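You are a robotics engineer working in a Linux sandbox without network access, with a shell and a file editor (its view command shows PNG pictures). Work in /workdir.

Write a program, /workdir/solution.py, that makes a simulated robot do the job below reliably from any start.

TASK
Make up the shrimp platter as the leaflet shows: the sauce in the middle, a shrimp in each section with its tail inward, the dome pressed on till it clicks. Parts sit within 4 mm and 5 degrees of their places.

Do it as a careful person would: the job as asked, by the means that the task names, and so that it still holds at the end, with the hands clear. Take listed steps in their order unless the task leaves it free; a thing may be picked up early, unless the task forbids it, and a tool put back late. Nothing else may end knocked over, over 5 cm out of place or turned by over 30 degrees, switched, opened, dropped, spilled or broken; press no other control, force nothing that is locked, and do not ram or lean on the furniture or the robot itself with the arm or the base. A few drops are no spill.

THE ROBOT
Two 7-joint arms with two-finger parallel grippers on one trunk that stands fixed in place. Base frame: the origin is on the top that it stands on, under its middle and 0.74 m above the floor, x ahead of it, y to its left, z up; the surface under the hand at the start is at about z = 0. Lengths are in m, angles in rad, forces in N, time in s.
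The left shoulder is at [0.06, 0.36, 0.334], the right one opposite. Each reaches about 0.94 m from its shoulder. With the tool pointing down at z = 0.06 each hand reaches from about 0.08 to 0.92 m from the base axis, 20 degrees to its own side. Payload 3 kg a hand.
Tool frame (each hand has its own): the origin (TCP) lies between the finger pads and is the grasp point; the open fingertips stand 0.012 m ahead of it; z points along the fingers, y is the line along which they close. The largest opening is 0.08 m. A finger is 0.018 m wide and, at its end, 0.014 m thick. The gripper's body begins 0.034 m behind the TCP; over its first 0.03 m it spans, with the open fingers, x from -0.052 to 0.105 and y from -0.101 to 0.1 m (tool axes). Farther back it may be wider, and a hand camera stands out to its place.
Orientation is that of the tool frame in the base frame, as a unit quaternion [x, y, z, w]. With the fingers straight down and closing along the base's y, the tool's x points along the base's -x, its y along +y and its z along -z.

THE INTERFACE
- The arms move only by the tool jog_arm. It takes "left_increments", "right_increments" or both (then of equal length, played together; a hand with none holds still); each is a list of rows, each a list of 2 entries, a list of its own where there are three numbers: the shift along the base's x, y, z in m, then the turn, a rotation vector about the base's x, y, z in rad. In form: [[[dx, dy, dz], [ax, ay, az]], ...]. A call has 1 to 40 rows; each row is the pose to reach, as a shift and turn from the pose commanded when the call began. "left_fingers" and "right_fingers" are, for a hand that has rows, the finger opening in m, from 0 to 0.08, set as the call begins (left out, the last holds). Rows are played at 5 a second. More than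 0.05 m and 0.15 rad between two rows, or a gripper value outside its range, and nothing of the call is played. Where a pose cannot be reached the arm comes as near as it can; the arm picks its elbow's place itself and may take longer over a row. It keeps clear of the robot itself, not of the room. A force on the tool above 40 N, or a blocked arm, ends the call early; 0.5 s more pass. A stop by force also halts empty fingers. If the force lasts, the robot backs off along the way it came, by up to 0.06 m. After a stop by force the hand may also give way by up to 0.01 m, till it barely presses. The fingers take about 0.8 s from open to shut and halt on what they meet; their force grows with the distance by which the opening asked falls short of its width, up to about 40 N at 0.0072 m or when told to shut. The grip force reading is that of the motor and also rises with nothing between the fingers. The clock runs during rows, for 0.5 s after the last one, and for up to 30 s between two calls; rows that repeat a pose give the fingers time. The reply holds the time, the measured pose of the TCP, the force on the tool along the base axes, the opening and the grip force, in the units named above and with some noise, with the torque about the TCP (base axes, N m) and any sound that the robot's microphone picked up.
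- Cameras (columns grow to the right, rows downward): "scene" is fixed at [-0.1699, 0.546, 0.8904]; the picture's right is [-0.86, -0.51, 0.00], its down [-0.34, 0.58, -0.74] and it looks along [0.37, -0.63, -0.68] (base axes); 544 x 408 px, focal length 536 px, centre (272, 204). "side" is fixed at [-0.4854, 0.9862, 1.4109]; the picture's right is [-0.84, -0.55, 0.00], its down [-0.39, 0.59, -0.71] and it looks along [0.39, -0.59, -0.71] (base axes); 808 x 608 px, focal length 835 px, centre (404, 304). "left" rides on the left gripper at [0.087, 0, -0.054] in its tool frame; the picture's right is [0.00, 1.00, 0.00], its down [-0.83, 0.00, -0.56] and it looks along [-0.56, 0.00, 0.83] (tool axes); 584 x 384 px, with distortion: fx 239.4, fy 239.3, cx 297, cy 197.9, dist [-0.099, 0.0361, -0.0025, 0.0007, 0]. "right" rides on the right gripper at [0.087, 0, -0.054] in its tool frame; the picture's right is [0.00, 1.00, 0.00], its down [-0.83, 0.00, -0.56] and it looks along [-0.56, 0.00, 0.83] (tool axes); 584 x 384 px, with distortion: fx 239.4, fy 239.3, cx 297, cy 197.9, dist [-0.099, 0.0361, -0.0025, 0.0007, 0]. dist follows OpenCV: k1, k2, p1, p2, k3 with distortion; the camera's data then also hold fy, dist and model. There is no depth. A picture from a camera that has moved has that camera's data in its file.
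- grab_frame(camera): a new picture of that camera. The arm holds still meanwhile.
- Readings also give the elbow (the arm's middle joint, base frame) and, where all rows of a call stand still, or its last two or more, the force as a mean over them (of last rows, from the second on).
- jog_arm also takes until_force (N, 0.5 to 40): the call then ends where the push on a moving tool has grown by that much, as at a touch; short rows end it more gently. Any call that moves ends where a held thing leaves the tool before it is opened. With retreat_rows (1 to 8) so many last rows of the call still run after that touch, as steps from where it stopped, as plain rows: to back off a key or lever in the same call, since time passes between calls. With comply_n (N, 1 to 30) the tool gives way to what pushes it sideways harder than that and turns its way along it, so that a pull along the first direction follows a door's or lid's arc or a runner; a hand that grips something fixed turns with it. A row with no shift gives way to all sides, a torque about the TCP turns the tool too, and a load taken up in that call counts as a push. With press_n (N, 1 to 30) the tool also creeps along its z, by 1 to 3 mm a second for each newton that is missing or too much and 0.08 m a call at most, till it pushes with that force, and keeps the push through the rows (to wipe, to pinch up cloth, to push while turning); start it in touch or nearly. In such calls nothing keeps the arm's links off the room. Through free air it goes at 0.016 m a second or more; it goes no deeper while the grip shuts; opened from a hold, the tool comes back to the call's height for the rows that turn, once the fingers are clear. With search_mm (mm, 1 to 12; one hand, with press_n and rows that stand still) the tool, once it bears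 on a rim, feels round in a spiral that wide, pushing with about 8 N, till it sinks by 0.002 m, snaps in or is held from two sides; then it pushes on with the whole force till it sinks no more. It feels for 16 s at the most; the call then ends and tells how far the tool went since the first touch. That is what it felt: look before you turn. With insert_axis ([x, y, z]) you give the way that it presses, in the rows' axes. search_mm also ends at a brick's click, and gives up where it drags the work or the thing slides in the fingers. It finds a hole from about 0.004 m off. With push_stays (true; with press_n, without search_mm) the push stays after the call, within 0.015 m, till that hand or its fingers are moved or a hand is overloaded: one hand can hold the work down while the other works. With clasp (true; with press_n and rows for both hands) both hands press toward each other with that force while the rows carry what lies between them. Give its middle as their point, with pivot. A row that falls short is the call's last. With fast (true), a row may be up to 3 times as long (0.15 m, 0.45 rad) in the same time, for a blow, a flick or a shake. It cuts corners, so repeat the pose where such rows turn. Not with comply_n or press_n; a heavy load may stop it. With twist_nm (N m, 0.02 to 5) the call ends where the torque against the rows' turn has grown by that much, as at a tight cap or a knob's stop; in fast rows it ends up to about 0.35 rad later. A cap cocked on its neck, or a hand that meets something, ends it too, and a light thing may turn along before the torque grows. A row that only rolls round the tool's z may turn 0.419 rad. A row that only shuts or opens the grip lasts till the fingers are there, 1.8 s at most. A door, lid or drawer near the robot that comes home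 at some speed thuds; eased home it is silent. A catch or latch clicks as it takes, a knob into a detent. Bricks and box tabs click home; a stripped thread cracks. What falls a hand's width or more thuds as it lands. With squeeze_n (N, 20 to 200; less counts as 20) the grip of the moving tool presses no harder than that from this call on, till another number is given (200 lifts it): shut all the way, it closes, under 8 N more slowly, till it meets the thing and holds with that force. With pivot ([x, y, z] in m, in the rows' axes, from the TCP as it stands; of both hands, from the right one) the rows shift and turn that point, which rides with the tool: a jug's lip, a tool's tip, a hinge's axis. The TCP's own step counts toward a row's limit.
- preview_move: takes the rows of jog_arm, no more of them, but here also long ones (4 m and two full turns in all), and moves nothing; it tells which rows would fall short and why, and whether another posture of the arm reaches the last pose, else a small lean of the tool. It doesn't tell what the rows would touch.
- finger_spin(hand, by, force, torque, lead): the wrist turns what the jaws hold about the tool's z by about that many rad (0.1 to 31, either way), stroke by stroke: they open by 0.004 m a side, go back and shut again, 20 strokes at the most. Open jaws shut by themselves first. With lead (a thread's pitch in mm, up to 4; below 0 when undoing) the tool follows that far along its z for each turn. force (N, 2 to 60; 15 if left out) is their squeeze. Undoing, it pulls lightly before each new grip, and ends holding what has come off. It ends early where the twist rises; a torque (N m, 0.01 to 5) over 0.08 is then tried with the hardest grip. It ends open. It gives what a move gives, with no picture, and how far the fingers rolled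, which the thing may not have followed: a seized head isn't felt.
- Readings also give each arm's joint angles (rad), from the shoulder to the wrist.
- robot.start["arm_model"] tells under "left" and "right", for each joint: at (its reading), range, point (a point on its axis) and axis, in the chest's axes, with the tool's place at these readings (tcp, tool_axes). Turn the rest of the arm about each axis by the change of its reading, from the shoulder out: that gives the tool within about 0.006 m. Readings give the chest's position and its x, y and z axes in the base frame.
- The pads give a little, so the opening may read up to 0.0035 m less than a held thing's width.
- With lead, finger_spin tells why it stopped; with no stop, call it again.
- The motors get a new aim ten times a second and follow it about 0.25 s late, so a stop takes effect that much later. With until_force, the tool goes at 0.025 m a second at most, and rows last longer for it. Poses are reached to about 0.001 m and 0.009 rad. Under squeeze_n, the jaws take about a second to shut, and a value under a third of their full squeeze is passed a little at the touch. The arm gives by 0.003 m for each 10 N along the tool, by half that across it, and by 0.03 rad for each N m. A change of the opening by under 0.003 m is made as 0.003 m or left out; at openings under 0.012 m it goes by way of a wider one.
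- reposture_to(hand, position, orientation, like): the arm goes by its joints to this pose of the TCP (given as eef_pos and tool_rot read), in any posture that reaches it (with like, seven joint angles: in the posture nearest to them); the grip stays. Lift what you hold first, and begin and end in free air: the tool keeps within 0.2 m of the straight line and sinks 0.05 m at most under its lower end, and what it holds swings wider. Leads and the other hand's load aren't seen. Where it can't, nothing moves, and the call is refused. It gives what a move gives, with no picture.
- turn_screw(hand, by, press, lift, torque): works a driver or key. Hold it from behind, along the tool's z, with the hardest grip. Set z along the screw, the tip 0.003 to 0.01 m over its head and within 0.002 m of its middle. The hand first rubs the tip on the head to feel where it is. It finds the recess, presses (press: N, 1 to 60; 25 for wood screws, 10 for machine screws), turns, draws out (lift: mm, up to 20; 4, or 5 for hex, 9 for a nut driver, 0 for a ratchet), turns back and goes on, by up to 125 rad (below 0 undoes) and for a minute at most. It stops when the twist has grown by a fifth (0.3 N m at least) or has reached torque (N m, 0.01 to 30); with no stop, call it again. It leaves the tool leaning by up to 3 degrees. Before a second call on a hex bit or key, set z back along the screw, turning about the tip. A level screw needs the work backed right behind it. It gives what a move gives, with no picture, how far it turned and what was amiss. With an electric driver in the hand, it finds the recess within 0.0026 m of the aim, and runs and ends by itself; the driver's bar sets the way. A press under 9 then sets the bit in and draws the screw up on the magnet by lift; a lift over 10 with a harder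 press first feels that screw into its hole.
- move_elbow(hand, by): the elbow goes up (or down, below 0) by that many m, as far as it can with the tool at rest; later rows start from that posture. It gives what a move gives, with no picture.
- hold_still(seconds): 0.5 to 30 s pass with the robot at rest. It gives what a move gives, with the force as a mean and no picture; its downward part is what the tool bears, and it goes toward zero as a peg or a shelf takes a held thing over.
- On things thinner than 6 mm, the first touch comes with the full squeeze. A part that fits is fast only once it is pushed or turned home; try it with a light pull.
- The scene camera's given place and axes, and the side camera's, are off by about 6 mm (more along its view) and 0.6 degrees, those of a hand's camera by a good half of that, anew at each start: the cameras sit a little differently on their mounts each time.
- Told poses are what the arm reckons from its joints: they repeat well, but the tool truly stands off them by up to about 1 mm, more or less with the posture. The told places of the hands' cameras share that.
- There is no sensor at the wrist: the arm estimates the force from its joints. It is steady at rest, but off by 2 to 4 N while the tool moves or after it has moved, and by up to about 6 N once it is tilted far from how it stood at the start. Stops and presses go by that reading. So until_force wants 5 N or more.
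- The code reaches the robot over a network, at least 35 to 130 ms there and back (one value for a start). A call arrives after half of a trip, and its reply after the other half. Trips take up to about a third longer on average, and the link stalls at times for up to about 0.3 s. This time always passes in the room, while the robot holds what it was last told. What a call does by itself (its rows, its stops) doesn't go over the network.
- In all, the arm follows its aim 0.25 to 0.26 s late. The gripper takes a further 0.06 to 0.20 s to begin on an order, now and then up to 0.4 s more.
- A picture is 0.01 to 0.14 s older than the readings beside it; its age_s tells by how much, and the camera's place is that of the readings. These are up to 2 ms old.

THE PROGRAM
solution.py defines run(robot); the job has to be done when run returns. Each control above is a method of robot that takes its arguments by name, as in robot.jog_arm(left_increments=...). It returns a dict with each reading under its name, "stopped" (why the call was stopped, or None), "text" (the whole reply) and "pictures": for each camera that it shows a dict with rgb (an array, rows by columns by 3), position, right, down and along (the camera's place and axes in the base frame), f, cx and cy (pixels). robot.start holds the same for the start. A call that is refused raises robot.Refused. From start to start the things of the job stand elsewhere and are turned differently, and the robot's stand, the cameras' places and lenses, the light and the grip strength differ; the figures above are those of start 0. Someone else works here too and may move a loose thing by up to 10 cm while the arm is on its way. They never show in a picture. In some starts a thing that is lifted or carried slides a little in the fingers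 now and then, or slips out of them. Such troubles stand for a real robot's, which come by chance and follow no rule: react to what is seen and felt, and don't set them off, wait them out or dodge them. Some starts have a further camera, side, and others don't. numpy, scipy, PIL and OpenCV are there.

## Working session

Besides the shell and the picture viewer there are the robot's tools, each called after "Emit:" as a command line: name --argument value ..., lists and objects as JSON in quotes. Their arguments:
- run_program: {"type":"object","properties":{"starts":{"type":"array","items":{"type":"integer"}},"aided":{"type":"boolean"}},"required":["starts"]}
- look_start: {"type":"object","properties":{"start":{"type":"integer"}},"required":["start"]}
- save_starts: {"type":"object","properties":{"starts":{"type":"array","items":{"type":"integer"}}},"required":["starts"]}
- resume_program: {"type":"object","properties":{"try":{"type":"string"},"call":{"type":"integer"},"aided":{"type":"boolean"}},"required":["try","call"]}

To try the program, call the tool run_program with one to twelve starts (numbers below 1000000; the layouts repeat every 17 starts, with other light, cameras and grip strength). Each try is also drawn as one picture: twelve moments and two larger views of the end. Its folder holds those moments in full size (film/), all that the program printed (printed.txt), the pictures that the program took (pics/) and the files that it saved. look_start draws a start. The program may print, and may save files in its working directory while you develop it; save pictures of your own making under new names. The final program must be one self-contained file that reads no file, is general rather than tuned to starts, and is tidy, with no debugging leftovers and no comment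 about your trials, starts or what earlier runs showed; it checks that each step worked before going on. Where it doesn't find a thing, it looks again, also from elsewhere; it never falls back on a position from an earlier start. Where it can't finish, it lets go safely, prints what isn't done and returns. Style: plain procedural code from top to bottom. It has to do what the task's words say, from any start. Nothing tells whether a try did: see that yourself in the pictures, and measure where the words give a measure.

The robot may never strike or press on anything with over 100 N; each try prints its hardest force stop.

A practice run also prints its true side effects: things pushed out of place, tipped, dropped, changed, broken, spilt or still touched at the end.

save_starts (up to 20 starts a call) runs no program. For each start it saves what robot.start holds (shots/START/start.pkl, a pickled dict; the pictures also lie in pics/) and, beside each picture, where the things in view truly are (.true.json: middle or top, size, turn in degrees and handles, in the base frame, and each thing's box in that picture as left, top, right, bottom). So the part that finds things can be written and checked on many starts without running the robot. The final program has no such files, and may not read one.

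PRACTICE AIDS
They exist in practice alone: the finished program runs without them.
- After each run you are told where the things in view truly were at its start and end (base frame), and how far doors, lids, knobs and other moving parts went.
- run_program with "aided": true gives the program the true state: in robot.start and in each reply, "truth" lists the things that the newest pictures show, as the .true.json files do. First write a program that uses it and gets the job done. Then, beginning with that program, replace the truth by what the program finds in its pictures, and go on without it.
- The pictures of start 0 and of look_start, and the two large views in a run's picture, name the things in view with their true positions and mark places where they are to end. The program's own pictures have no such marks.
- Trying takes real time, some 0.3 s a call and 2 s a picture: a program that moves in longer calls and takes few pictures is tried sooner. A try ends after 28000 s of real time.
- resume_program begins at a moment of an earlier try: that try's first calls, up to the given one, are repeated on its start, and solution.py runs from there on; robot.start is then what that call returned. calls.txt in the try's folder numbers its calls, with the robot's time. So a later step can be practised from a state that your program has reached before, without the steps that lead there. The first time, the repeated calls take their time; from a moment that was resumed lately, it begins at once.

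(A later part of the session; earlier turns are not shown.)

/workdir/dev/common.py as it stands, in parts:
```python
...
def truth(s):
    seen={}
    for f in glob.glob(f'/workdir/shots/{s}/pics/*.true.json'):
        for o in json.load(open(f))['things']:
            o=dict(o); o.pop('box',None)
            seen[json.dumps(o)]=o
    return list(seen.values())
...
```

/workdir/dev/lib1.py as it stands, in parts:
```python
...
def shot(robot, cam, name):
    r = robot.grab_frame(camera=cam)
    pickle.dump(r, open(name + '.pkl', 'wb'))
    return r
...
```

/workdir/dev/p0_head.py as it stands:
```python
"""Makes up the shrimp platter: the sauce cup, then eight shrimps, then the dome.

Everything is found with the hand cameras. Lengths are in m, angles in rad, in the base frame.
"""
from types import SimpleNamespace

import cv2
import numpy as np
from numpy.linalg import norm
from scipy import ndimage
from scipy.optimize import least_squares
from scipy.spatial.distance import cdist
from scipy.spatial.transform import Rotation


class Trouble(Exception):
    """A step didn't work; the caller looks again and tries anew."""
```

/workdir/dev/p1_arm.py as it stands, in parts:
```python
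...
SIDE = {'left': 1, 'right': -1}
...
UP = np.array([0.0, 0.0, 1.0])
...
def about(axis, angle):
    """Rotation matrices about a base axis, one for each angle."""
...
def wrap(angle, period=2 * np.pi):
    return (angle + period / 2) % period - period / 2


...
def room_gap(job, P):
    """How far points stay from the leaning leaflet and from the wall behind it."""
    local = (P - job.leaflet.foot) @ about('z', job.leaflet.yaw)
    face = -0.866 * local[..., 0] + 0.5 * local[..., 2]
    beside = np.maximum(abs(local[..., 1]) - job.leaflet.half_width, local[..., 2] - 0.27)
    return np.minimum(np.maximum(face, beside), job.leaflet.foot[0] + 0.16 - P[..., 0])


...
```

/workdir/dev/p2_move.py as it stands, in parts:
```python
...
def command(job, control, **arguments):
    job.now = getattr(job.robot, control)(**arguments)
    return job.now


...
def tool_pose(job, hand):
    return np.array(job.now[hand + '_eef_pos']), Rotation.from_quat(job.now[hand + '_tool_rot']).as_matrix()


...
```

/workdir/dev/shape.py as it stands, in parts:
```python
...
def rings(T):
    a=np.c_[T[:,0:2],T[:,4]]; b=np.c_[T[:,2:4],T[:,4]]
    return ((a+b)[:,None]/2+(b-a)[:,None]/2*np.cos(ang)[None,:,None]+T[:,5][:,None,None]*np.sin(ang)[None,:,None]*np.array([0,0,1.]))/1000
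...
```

View /workdir/dev/m1.png

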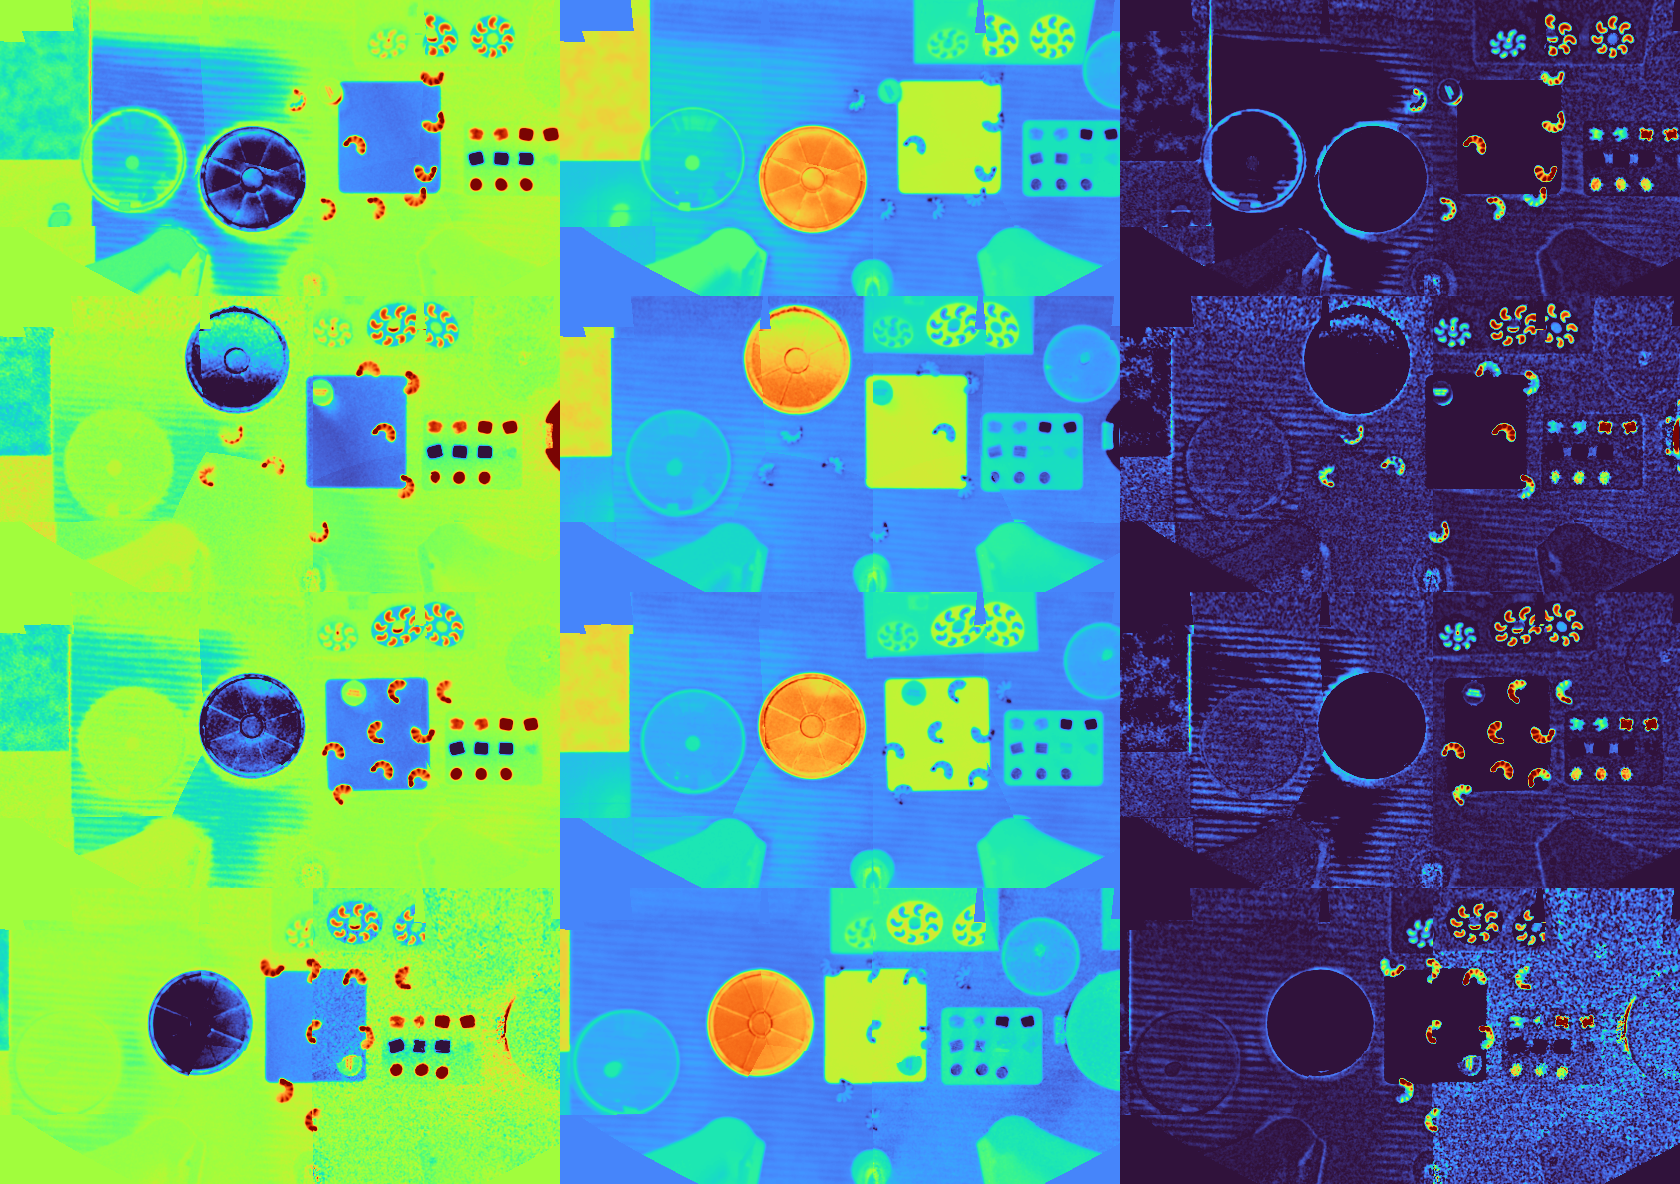

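```bash
cd /workdir/dev; cat > p3_see.py <<'EOF'
# ---------------------------------------------------------------- pictures and outlines

def circles(*rings):
    """Level rings, one for each (radius, height)."""
    angle = np.linspace(0, 2 * np.pi, 72, endpoint=False)
    return np.array([np.c_[r * np.cos(angle), r * np.sin(angle), np.full(72, z)] for r, z in rings])


def shrimp_rings():
    """Cross-sections from head to tail: inner x, y, outer x, y, height of the middle, half thickness (mm)."""
    cuts = np.array([[7.6, -13.9, 24.2, -19.6, 6.8, 7.9], [6.9, -11.2, 27.8, -10.7, 7.8, 9.2],
                     [6.3, -5.7, 25.3, 2, 7.4, 9.1], [5, -3.4, 20, 9.9, 7.3, 8.9],
                     [0.6, 0.2, 10.7, 16.8, 7.1, 8.4], [-2.3, 1.1, -1.1, 18.3, 6.5, 7.6],
                     [-6.4, 1.4, -9.6, 16.6, 5.8, 6.8], [-10.9, -0.4, -18.7, 10.7, 5.1, 6],
                     [-14.4, -2.4, -22.5, 4.9, 4, 4.9], [-16.9, -5.5, -25.1, -3.1, 3.5, 3.7],
                     [-16.1, -9.2, -28.5, -11.6, 3.5, 2.6], [-14.9, -14.2, -28, -17.9, 1.6, 1.2]]) / 1000
    inner, outer = cuts[:, None, [0, 1, 4]], cuts[:, None, [2, 3, 4]]
    angle = np.linspace(0, 2 * np.pi, 24, endpoint=False)[:, None]
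    return (inner + outer) / 2 + (outer - inner) / 2 * np.cos(angle) + cuts[:, 5, None, None] * np.sin(angle) * UP


# A shape is a chain of rings, with the tone in which it stands out and the least step of that tone at its edge.
# Its pose is x, y, z of the middle of its foot, the turn about its own axis, and its lean about x and y.
SHRIMP = SimpleNamespace(rings=shrimp_rings(), tone='pink', step=0.04)
PLATTER = SimpleNamespace(rings=circles((0.120, 0), (0.134, 0.014), (0.120, 0.024)), tone='blue', step=0.25)
CUP_LID = SimpleNamespace(rings=circles((0.028, 0.035), (0.028, 0.036)), tone='white', step=0.1)
DOME_RIM = SimpleNamespace(rings=circles((0.130, 0), (0.130, 0.005)), tone='white', step=0.04)
DOME_KNOB = SimpleNamespace(rings=circles((0.012, 0.062), (0.014, 0.072), (0.014, 0.084)), tone='white', step=0.06)
ACROSS, FLAT, UPRIGHT, ROUND, FREE = [0, 1], [0, 1, 3], [0, 1, 2, 3], [0, 1, 2, 4, 5], [0, 1, 2, 3, 4, 5]


def axes_of(pose):
    return Rotation.from_rotvec([pose[4], pose[5], 0]).as_matrix() @ about('z', pose[3])


def placed(pose, points):
    return pose[:3] + np.asarray(points) @ axes_of(pose).T


def lean_of(pose):
    return norm(pose[4:])


def read_picture(job, hand, shot):
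    """A picture with its tones, and a mask of the part that the hand doesn't hide."""
    rgb = cv2.GaussianBlur(shot['rgb'].astype(np.float32), (0, 0), 0.7)
    log = np.log(rgb + 6)
    picture = SimpleNamespace(
        hand=hand, mount=job.mount[hand], position=np.array(shot['position']),
        axes=Rotation.from_matrix(np.c_[shot['right'], shot['down'], shot['along']]).as_matrix(),
        focal=np.array([shot['f'], shot.get('fy', shot['f'])]), centre=np.array([shot['cx'], shot['cy']]) - 0.5,
        dist=shot.get('dist', np.zeros(5)), rgb=rgb, white=log.min(2), blue=log[..., 2] - log[..., 0],
        pink=log @ np.float32([1, -1.5, 0.5]), free=np.zeros(rgb.shape[:2], np.float32))
    picture.free[3:-3, 3:-3] = 1
    p, R = tool_pose(job, hand)
    half = job.now[hand + '_finger_gap'] / 2
    parts = [[[x, s * (half + y), z] for x in (-0.013, 0.013)
              for y, z in ((-0.004, 0.015), (0.017, 0.015), (-0.004, -0.034), (0.04, -0.034))] for s in (-1, 1)]
    parts += [[[x, y, z] for x in (-0.02, 0.03) for y in (edge, edge + 0.04) for z in (-0.032, -0.06)]
              for edge in (-0.08, -0.04, 0, 0.04)]
    for part in parts:
        corners = project(picture, p + np.array(part) @ R.T)
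        cv2.fillConvexPoly(picture.free, cv2.convexHull(corners.round().astype(np.int32)), 0)
    return picture


def take_picture(job, hand):
    command(job, 'hold_still', seconds=0.5)
    return read_picture(job, hand, job.robot.grab_frame(camera=hand)['pictures'][hand])


def project(picture, P):
    """Pixel places of points; picture.mount tells how the camera truly sits, as a shift and a turn."""
    local = (P - picture.position) @ picture.axes - picture.mount[:3]
    local = local @ Rotation.from_rotvec(picture.mount[3:]).as_matrix()
    xy = local[..., :2] / np.maximum(local[..., 2:], 0.01)
    x, y = xy[..., 0], xy[..., 1]
    k1, k2, p1, p2, k3 = picture.dist
    r2 = np.minimum(x * x + y * y, 4)
    gain = 1 + r2 * (k1 + r2 * (k2 + r2 * k3))
    bent = np.stack([x * gain + 2 * p1 * x * y + p2 * (r2 + 2 * x * x),
                     y * gain + 2 * p2 * x * y + p1 * (r2 + 2 * y * y)], -1)
    return np.clip(picture.centre + picture.focal * bent, -3000, 3000)


def pixels(image, uv):
    uv = uv.astype(np.float32)
    return cv2.remap(image, uv[..., 0], uv[..., 1], cv2.INTER_LINEAR)


def outline(picture, shape, pose):
    """Points of a shape that lie on its outline in the picture, with their pixel places and outward normals."""
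    count = shape.rings.shape[1]
    points = shape.rings.reshape(-1, 3)
    uv = project(picture, placed(pose, points))
    hulls = [first + cv2.convexHull(uv[first:first + 2 * count].astype(np.float32), returnPoints=False)[:, 0]
             for first in range(0, len(points) - count, count)]
    found = []
    for hull in hulls:
        after = np.roll(hull, -1)
        sides = uv[after] - uv[hull]
        length = norm(sides, axis=1) + 1e-9
        along = np.r_[0, np.cumsum(length)]
        marks = np.arange(1e-6, along[-1], max(2.0, along[-1] / 300))
        k = np.searchsorted(along, marks) - 1
        part = ((marks - along[k]) / length[k])[:, None]
        found.append(np.c_[points[hull[k]] * (1 - part) + points[after[k]] * part,
                           uv[hull[k]] + sides[k] * part, sides[k, ::-1] * [1, -1] / length[k, None]])
    found = np.concatenate(found)
    outside = found[:, 3:5] + 0.3 * found[:, 5:]
    keep = pixels(picture.free, outside[None])[0] > 0.99
    for hull in hulls:
        sides = np.roll(uv[hull], -1, 0) - uv[hull]
        normals = sides[:, ::-1] * [1, -1]
        keep &= (outside @ normals.T > (uv[hull] * normals).sum(1)).any(1)
    return found[keep, :3], found[keep, 3:5], found[keep, 5:]


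def find_edges(picture, shape, pose, reach):
    """For each point of the outline: the edge within reach pixels across it, and whether that edge is clear."""
    points, uv, normals = outline(picture, shape, pose)
    if not len(points):
        return points, uv, normals, np.zeros(0, bool)
    across = np.arange(-reach - 3, reach + 3.01, 0.25)
    lines = uv[:, None] + across[:, None] * normals[:, None]
    tone = pixels(getattr(picture, shape.tone), lines)
    if shape.tone == 'pink':
        tone = np.minimum(tone, np.percentile(tone[:, :8], 60))
    step = ndimage.correlate1d(tone, np.r_[np.ones(10), 0, -np.ones(10)] / 10, axis=1)[:, 12:-12]
    rough = across[12:-12][(step * np.exp(-0.2 * (across[12:-12] / reach) ** 2)).argmax(1)]
    colour = pixels(picture.rgb, lines)
    slope = norm(colour[:, 4:] - colour[:, :-4], axis=2) * np.exp(-0.5 * ((across[2:-2] - rough[:, None]) / 1.2) ** 2)
    fine = across[2:-2][slope.argmax(1)]
    return points, uv + fine[:, None] * normals, normals, step.max(1) > shape.step


def misses(picture, pose, edges):
    points, uv, normals, clear = edges
    return ((project(picture, placed(pose, points)) - uv) * normals).sum(1)[clear]


def fit(pictures, shapes, pose, free, reaches=(8, 5, 3, 2)):
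    """Moves the free entries of a pose till the outline lies on the edges; also returns the share of it that does."""
    pose = np.array(pose, float)
    pairs = [(picture, shape) for picture in pictures for shape in shapes]
    unit = np.array([0.001, 0.001, 0.001, 0.04, 0.04, 0.04])[free]
    for reach in reaches:
        edges = [find_edges(picture, shape, pose, reach) for picture, shape in pairs]
        if sum(edge[3].sum() for edge in edges) < 20:
            return pose, 0.0

        def errors(change):
            trial = pose.copy()
            trial[free] += change * unit
            return np.concatenate([misses(pair[0], trial, edge) for pair, edge in zip(pairs, edges)] + [0.2 * change])
        result = least_squares(errors, np.zeros(len(free)), loss='cauchy', f_scale=0.25 * reach, max_nfev=12)
        pose[free] += result.x * unit
    edges = [find_edges(picture, shape, pose, 4) for picture, shape in pairs]
    near = sum((abs(misses(pair[0], pose, edge)) < 1.1).sum() for pair, edge in zip(pairs, edges))
    return pose, near / max(sum(len(edge[0]) for edge in edges), 40)


EOF
cat > p4_find.py <<'EOF'
# ---------------------------------------------------------------- finding the things

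def grid(middle, half, cell):
    """x, y of the cells of a map."""
    xs, ys = (np.arange(m - h, m + h + cell / 2, cell) for m, h in zip(middle, half))
    return np.stack(np.meshgrid(xs, ys, indexing='ij'), -1)


TABLE_CELL = 0.002
TABLE = grid((0.35, 0.06), (0.39, 0.74), TABLE_CELL)


def plan_view(job, pictures, tone, cells, height):
    """A tone on a level plane, against that of the table's wood, and where it was seen; steep views count most."""
    P = np.dstack([cells, np.full(cells.shape[:2], height)])
    total = weights = 0
    for picture in pictures:
        uv = project(picture, P)
        rays = P - picture.position
        weight = (pixels(picture.free, uv) > 0.99) * (rays[..., 2] / norm(rays, axis=2)) ** 16
        total = total + weight * (pixels(getattr(picture, tone), uv) - job.wood[picture.hand][tone])
        weights = weights + weight
    return (total / (weights + 1e-12)).astype(np.float32), weights > 1e-6


def match(view, seen, inside, around, faint):
    """How well a view is high on one mask and low on the other, from -1 to 1; contrast under faint counts less."""
    def mean(image, mask):
        return cv2.filter2D(image, -1, (mask / mask.sum()).astype(np.float32), borderType=cv2.BORDER_CONSTANT)
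    high, low = mean(view, inside), mean(view, around)
    spread = (mean(view ** 2, inside) + mean(view ** 2, around)) / 2 - ((high + low) / 2) ** 2
    score = (high - low) / 2 / np.sqrt(np.maximum(spread, 0) + faint ** 2)
    return score * (mean(seen.astype(np.float32), inside | around) > 0.8)


def band(inner, outer, size, cell):
    radius = norm(grid((0, 0), [cell * round(size / cell)] * 2, cell), axis=2)
    return (radius >= inner) & (radius < outer)


def best_cell(score, cells):
    return cells[np.unravel_index(score.argmax(), score.shape)], score.max()


def level_pose(xy, z=0.0, yaw=0.0):
    return np.array([xy[0], xy[1], z, yaw, 0, 0])


def on_table(job, cells):
    """The cells that lie before the leaflet and the wall and beside the robot."""
    clear = room_gap(job, np.dstack([cells, np.zeros(cells.shape[:2])])) > 0.008
    return clear & (np.hypot(cells[..., 0] - 0.06, abs(cells[..., 1]) - 0.36) > 0.1) & (norm(cells, axis=2) > 0.055)


def wood_tones(pictures):
    """The tones of the table's top: it is the yellowest large thing in a wide view."""
    tones = {tone: np.concatenate([getattr(p, tone)[p.free > 0] for p in pictures]) for tone in ('blue', 'pink', 'white')}
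    wood = tones['blue'] < np.percentile(tones['blue'], 35)
    return {tone: np.median(values[wood]) for tone, values in tones.items()}


def find_leaflet(job, pictures):
    """The foot of the leaflet: a straight edge from wood to paper, 0.42 m long."""
    blue, seen = plan_view(job, pictures, 'blue', TABLE, 0.0)
    paper = np.float32((blue > 0.2) & (blue < 0.8)) - np.float32(blue > 0.8) * 0.5
    best = (0.0, None)
    for yaw in np.radians(np.arange(-8, 8.1, 1)):
        x, y = np.moveaxis(grid((0, 0), (0.06, 0.26), TABLE_CELL) @ about('z', yaw)[:2, :2], 2, 0)
        inside = (x >= 0) & (x < 0.012) & (abs(y) < 0.21)
        around = (x > -0.012) & (x < 0.012) & (abs(y) < 0.25) & ~inside
        xy, score = best_cell(match(paper, seen, inside, around, 0.1) * (TABLE[..., 0] > 0.35) * (TABLE[..., 1] > -0.55), TABLE)
        if score > best[0]:
            best = score, SimpleNamespace(foot=np.r_[xy, 0], yaw=yaw, half_width=0.215)
    if best[0] < 0.5:
        raise Trouble('the leaflet is not seen')
    return best[1]


def spot_platter(job, pictures):
    cells = TABLE[::2, ::2]
    blue, seen = plan_view(job, pictures, 'blue', cells, 0.014)
    score = match(np.clip(blue, 0, 1.5), seen, band(0.1, 0.13, 0.16, 0.004), band(0.138, 0.155, 0.16, 0.004), 0.5)
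    xy, score = best_cell(score * on_table(job, cells), cells)
    if score < 0.5:
        raise Trouble('the platter is not seen')
    return level_pose(xy)


def section_angle(pictures, platter):
    """The direction of one of the platter's sections: halfway between two ribs."""
    angle = np.radians(np.arange(0, 360, 0.25))
    ring = np.c_[np.cos(angle), np.sin(angle), 0 * angle]
    P = platter[:3] + np.arange(0.045, 0.112, 0.002)[:, None, None] * ring + 0.0105 * UP
    profile = 0
    for picture in pictures:
        uv = project(picture, P)
        light = np.log(pixels(picture.rgb, uv).sum(2) + 20)
        plain = (pixels(picture.free, uv) > 0.99) & (pixels(picture.blue, uv) > 0.3)
        plain = ndimage.minimum_filter(plain, (3, 21), mode='wrap')
        slope = np.minimum(abs(np.roll(light, 1, 1) - np.roll(light, -1, 1)), 0.15) * plain
        profile = profile + slope.reshape(-1, 180).sum(0) / (plain.reshape(-1, 180).sum(0) + 10)
    return angle[ndimage.gaussian_filter1d(profile, 6, mode='wrap').argmax()] - np.pi / 8


def calibrate(job, pictures, platter):
    """Finds how the cameras sit on the hands, from the platter's outline in views from several sides."""
    platter = platter.copy()
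    mounts = [job.mount[hand] for hand in SIDE]
    expected = np.array([0.002, 0.002, 0.005, 0.007, 0.007, 0.007])
    for reach in (10, 6, 3, 2):
        edges = [find_edges(picture, PLATTER, platter, reach) for picture in pictures]

        def errors(x):
            platter[:2], mounts[0][:], mounts[1][:] = x[:2], x[2:8], x[8:]
            return np.concatenate([misses(picture, platter, edge) for picture, edge in zip(pictures, edges)]
                                  + [mount / expected for mount in mounts])
        errors(least_squares(errors, np.r_[platter[:2], mounts[0], mounts[1]], loss='soft_l1',
                             f_scale=0.2 * reach, x_scale=0.001, max_nfev=15).x)
    if min(fit([picture], [PLATTER], platter, ACROSS, ())[1] for picture in pictures) < 0.5:
        raise Trouble('the views of the platter disagree')
    platter[3] = section_angle(pictures, platter)
    return platter


def spot_cup(job, pictures):
    white, seen = plan_view(job, pictures, 'white', TABLE, 0.042)
    score = match(white, seen, band(0.019, 0.026, 0.04, TABLE_CELL), band(0.03, 0.037, 0.04, TABLE_CELL), 0.1)
    xy, score = best_cell(score * on_table(job, TABLE), TABLE)
    return level_pose(xy, 0.006) if score > 0.5 else None


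def spot_dome(job, pictures):
    white, seen = plan_view(job, pictures, 'white', TABLE, 0.003)
    beside = band(0.116, 0.122, 0.14, TABLE_CELL) | band(0.132, 0.138, 0.14, TABLE_CELL)
    rim = match(np.clip(white - cv2.GaussianBlur(white, (0, 0), 4), -0.15, 0.15), seen,
                band(0.125, 0.129, 0.14, TABLE_CELL), beside, 0.01)
    white, seen = plan_view(job, pictures, 'white', TABLE, 0.08)
    knob = match(white, seen, band(0, 0.012, 0.03, TABLE_CELL), band(0.02, 0.028, 0.03, TABLE_CELL), 0.05)
    xy, score = best_cell((rim + ndimage.maximum_filter(knob, 3)) * on_table(job, TABLE), TABLE)
    return level_pose(xy) if score > 0.9 else None


def shrimp_mask(yaw, cell):
    half = round(0.042 / cell)
    mask = np.zeros((2 * half + 1,) * 2, np.uint8)
    corners = ((SHRIMP.rings @ about('z', yaw).T)[..., 1::-1] / cell + half) * 16
    for k in range(len(corners) - 1):
        cv2.fillConvexPoly(mask, cv2.convexHull(corners[k:k + 2].reshape(-1, 2).astype(np.int32)), 1, shift=4)
    return mask > 0


def spot_shrimps(job, pictures, cells, least):
    """Rough level poses of what looks like a shrimp, with their scores, the best first."""
    pink, seen = plan_view(job, pictures, 'pink', cells, 0.012)
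    pink = np.clip(cv2.GaussianBlur(pink, (0, 0), 0.8), -0.1, 0.2)
    yaws = np.radians(np.arange(0, 360, 10))
    scores = []
    for yaw in yaws:
        mask = shrimp_mask(yaw, TABLE_CELL)
        around = (ndimage.distance_transform_edt(~mask) < 5) & ~ndimage.binary_dilation(mask)
        scores.append(match(pink, seen, ndimage.binary_erosion(mask), around, 0.03))
    score, turn = np.max(scores, 0) * on_table(job, cells), yaws[np.argmax(scores, 0)]
    found = []
    while score.max() > least:
        peak = np.unravel_index(score.argmax(), score.shape)
        found.append((level_pose(cells[peak], 0.005, turn[peak]), score[peak]))
        score[norm(cells - cells[peak], axis=2) < 0.028] = 0
    return found


EOF
cat > ev.py <<'EOF'
import pickle,glob,os,time,sys
exec(''.join(open('/workdir/dev/'+f).read() for f in ('p0_head.py','p1_arm.py','p2_move.py','p3_see.py','p4_find.py')))
np.set_printoptions(precision=1,suppress=True,linewidth=200)
RUNS=['010_start1','010_start7','010_start16','010_start9','010_start12','010_start6','014_start114','014_start107','014_start2','014_start109']
def newjob(): return SimpleNamespace(mount={h:np.zeros(6) for h in SIDE},wood={},leaflet=None)
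def load(job,run,name):
    r=pickle.load(open(f'/workdir/runs/{run}/{name}.pkl','rb')); h=list(r['pictures'])[0]; job.now=r['now']
    p=read_picture(job,h,r['pictures'][h]); p.truth=r['truth']; p.raw=r['pictures'][h]['rgb']; p.name=name; return p
def names(run,pre): return sorted(os.path.basename(f)[:-4] for f in glob.glob(f'/workdir/runs/{run}/{pre}.pkl'))
def setup(run):
    job=newjob(); S=[load(job,run,n) for n in names(run,'s[lr]?')]
    for h in SIDE: job.wood[h]=wood_tones([p for p in S if p.hand==h])
    T=pickle.load(open(f'/workdir/runs/{run}/truth.pkl','rb')); job.g=lambda n:[o for o in T if n in o['name']]
    f=f'/workdir/dev/cache_{run}.pkl'
    if os.path.exists(f):
        job.leaflet,job.platter,m=pickle.load(open(f,'rb'))
        for h in SIDE: job.mount[h][:]=m[h]
    else:
        job.leaflet=find_leaflet(job,S); job.rough=spot_platter(job,S)
        job.platter=calibrate(job,[load(job,run,n) for n in names(run,'p[lr]?')],job.rough)
        pickle.dump((job.leaflet,job.platter,job.mount),open(f,'wb'))
    return job,S
def save(name,img): cv2.imwrite('/workdir/dev/'+name,np.ascontiguousarray(img[...,::-1]) if img.ndim==3 else img)
def overlay(p,shapes,pose,k=3,half=70,reach=3):
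    im=cv2.resize(p.raw,None,fx=k,fy=k,interpolation=cv2.INTER_CUBIC)
    for sh in shapes:
        pts,uv,n=outline(p,sh,pose)
        for u in uv: cv2.circle(im,tuple(((u+.5)*k).astype(int).tolist()),1,(0,255,0),-1)
    if half is None: return im
    c=(project(p,pose[:3]+0.01*UP)*k).astype(int); im=np.pad(im,((half*k,)*2,(half*k,)*2,(0,0)))
    return im[c[1]:c[1]+2*half*k,c[0]:c[0]+2*half*k]
if __name__=='__main__':
  for run in RUNS:
    t=time.time(); job,S=setup(run); g=job.g; t1=time.time()
    L=g('platter leaflet')[0]; P=g('blue shrimp')[0]
    d=lambda a,o:(a[:2]-o['centre'][:2])*1000 if a is not None else None
    print(run,'leaf',d(job.leaflet.foot,L)+[96.5,0],round(np.degrees(job.leaflet.yaw)-L['yaw']-90),'plat',d(job.platter,P),'%.1f'%wrap(np.degrees(job.platter[3])-P['yaw'],45),'mount',job.mount['left']*1000,job.mount['right']*1000,'cup',d(spot_cup(job,S),g('cocktail')[0]),'dome',d(spot_dome(job,S),g('dome')[0]))
    F=spot_shrimps(job,S,TABLE,0.45); C=g('cooked'); out=[]
    for p,s in F[:11]:
        o=min(C,key=lambda o:norm(d(p,o))); e=norm(d(p,o))
        out.append('%.2f:%.0f/%.0f'%(s,e,wrap(np.degrees(p[3])-o['yaw'],360)) if e<15 else '%.2f:X(%.2f,%.2f)'%(s,*p[:2]))
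    print('    ',*out,'t %.1f %.1f'%(t1-t,time.time()-t1))
EOF
rm -f cache_*; python ev.py
```

```text
010_start1 leaf [5.5 3. ] 0 plat [ 1.1 -1.7] -0.2 mount [-2.4 -0.8  1.4  0.9  7.3  2.5] [ 0.  -6.7 -3.  -7.4 -6.3 -3. ] cup [ 4. -1.] dome [2. 0.]
     0.96:3/0 0.87:2/5 0.85:6/11 0.84:2/7 0.84:1/9 0.77:4/2 0.76:6/10 0.75:1/3 0.64:X(0.37,-0.32) 0.63:X(0.37,-0.44) 0.63:X(0.45,-0.02) t 2.2 3.4
010_start7 leaf [-1.5  1. ] -1 plat [-0.2  0.3] 1.0 mount [-1.8  0.2  6.7  9.6  6.6  1. ] [  0.7   0.9  -2.2  -3.7   3.4 -19.8] cup [0. 0.] dome [1. 1.]
     0.96:2/-2 0.96:0/6 0.95:1/0 0.93:1/1 0.91:4/4 0.90:3/9 0.89:1/7 0.84:2/9 0.63:X(0.18,-0.36) 0.61:X(0.43,-0.12) 0.61:X(0.19,-0.48) t 2.0 3.2
010_start16 leaf [3.5 7. ] 0 plat [ 0.2 -0. ] -0.5 mount [-2.7 -4.2  8.6  1.3  1.  -6.6] [  1.6  -2.8   4.   -2.4 -11.2  46. ] cup [1. 0.] dome [0. 2.]
     0.95:2/-3 0.93:1/-2 0.90:3/-1 0.90:6/1 0.90:1/8 0.90:3/2 0.89:2/4 0.85:5/6 0.64:X(0.24,-0.36) 0.62:X(0.24,-0.42) 0.61:X(0.37,-0.49) t 1.9 3.2
010_start9 leaf [-1.5  3. ] 1 plat [-0.7  1. ] -0.2 mount [ 2.4  0.5  5.4 -7.5 -8.2 14.3] [-2.  -0.5  3.   0.8 -0.4  0.2] cup [-1.  1.] dome [2. 3.]
     0.96:1/-3 0.91:2/7 0.90:2/0 0.90:4/1 0.87:1/2 0.86:2/-6 0.85:1/7 0.85:1/7 0.69:X(0.57,-0.66) 0.65:X(0.37,-0.33) 0.65:X(0.26,-0.10) t 1.9 3.2
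010_start12 leaf [ 4.5 -1. ] 0 plat [ 1.2 -1. ] -0.2 mount [ 0.2 -0.9  2.9 -0.   5.8  0.1] [-0.2 -1.2  2.1  0.8  2.   0.6] cup [1. 5.] dome [2. 1.]
     0.96:1/-1 0.96:1/3 0.92:1/2 0.92:2/6 0.92:4/2 0.90:3/7 0.85:2/7 0.84:3/-13 0.62:X(0.37,-0.60) 0.61:X(0.46,-0.06) 0.61:X(0.37,-0.54) t 1.9 3.1
010_start6 leaf [-1.5 -3. ] 0 plat [0.1 0.2] 1.0 mount [ 6.3 -0.2  3.7 -3.8  1.4 -1.2] [ 0.6  3.6 -0.2  1.4  6.3 -6.4] cup [0. 0.] dome [-1.  1.]
     0.96:0/3 0.96:1/4 0.96:1/5 0.94:2/1 0.90:3/6 0.90:3/2 0.89:0/1 0.88:4/7 0.72:X(0.48,-0.08) 0.63:X(0.24,-0.31) 0.62:X(0.37,-0.38) t 1.8 3.1
014_start114 leaf [ -1.5 -25. ] 0 plat [-0.2 -1.5] 0.5 mount [  1.3   3.2  -2.4   5.2   5.1 -35.5] [-0.6  0.9 -3.8 -0.7 -3.9  7.7] cup [3. 3.] dome [ 0. -3.]
     0.96:2/-1 0.95:1/3 0.91:4/6 0.88:2/7 0.87:2/7 0.86:0/-13 0.79:4/2 0.63:6/2 0.63:X(0.37,-0.54) 0.63:X(0.24,-0.54) 0.62:X(0.36,-0.60) t 2.0 3.1
014_start107 leaf [ 1.5 -3. ] 0 plat [ 0.5 -1.2] -1.2 mount [ -1.7  -1.   -3.4  -2.6 -14.1  36.4] [-0.5  0.8 -8.1  5.9  1.9 -3.8] cup [0. 0.] dome [1. 2.]
     0.96:1/-1 0.96:3/3 0.96:1/-2 0.93:4/-5 0.92:3/7 0.90:1/8 0.90:2/6 0.85:2/1 0.67:X(0.44,-0.10) 0.62:X(0.37,-0.49) 0.61:X(0.37,-0.37) t 1.9 3.2
014_start2 leaf [ -1.5 -13. ] 0 plat [0.5 0.4] -0.8 mount [ 0.6 -2.5  3.1  4.9 -2.3 11.1] [ -1.1  -1.9   7.1  -9.  -11.6  17.2] cup [-1. -1.] dome [1. 2.]
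     0.96:1/1 0.96:2/0 0.96:1/7 0.91:1/7 0.89:2/7 0.88:2/7 0.86:1/6 0.85:2/10 0.70:X(0.39,-0.21) 0.63:X(0.19,-0.36) 0.62:X(0.32,-0.49) t 2.0 3.2
014_start109 leaf [4.5 1. ] -1 plat [-0.9  0. ] -0.8 mount [ 1.8  2.3  4.1  7.6 -5.3  8.1] [ 0.6 -5.3 -4.8 -4.6 -2.8 14.7] cup [-2.  0.] dome [1. 1.]
     0.95:3/0 0.95:1/-2 0.95:2/6 0.93:1/1 0.92:2/-6 0.90:2/9 0.88:1/7 0.83:3/9 0.64:X(0.19,-0.37) 0.63:X(0.19,-0.49) 0.63:X(0.32,-0.37) t 1.9 3.2
```

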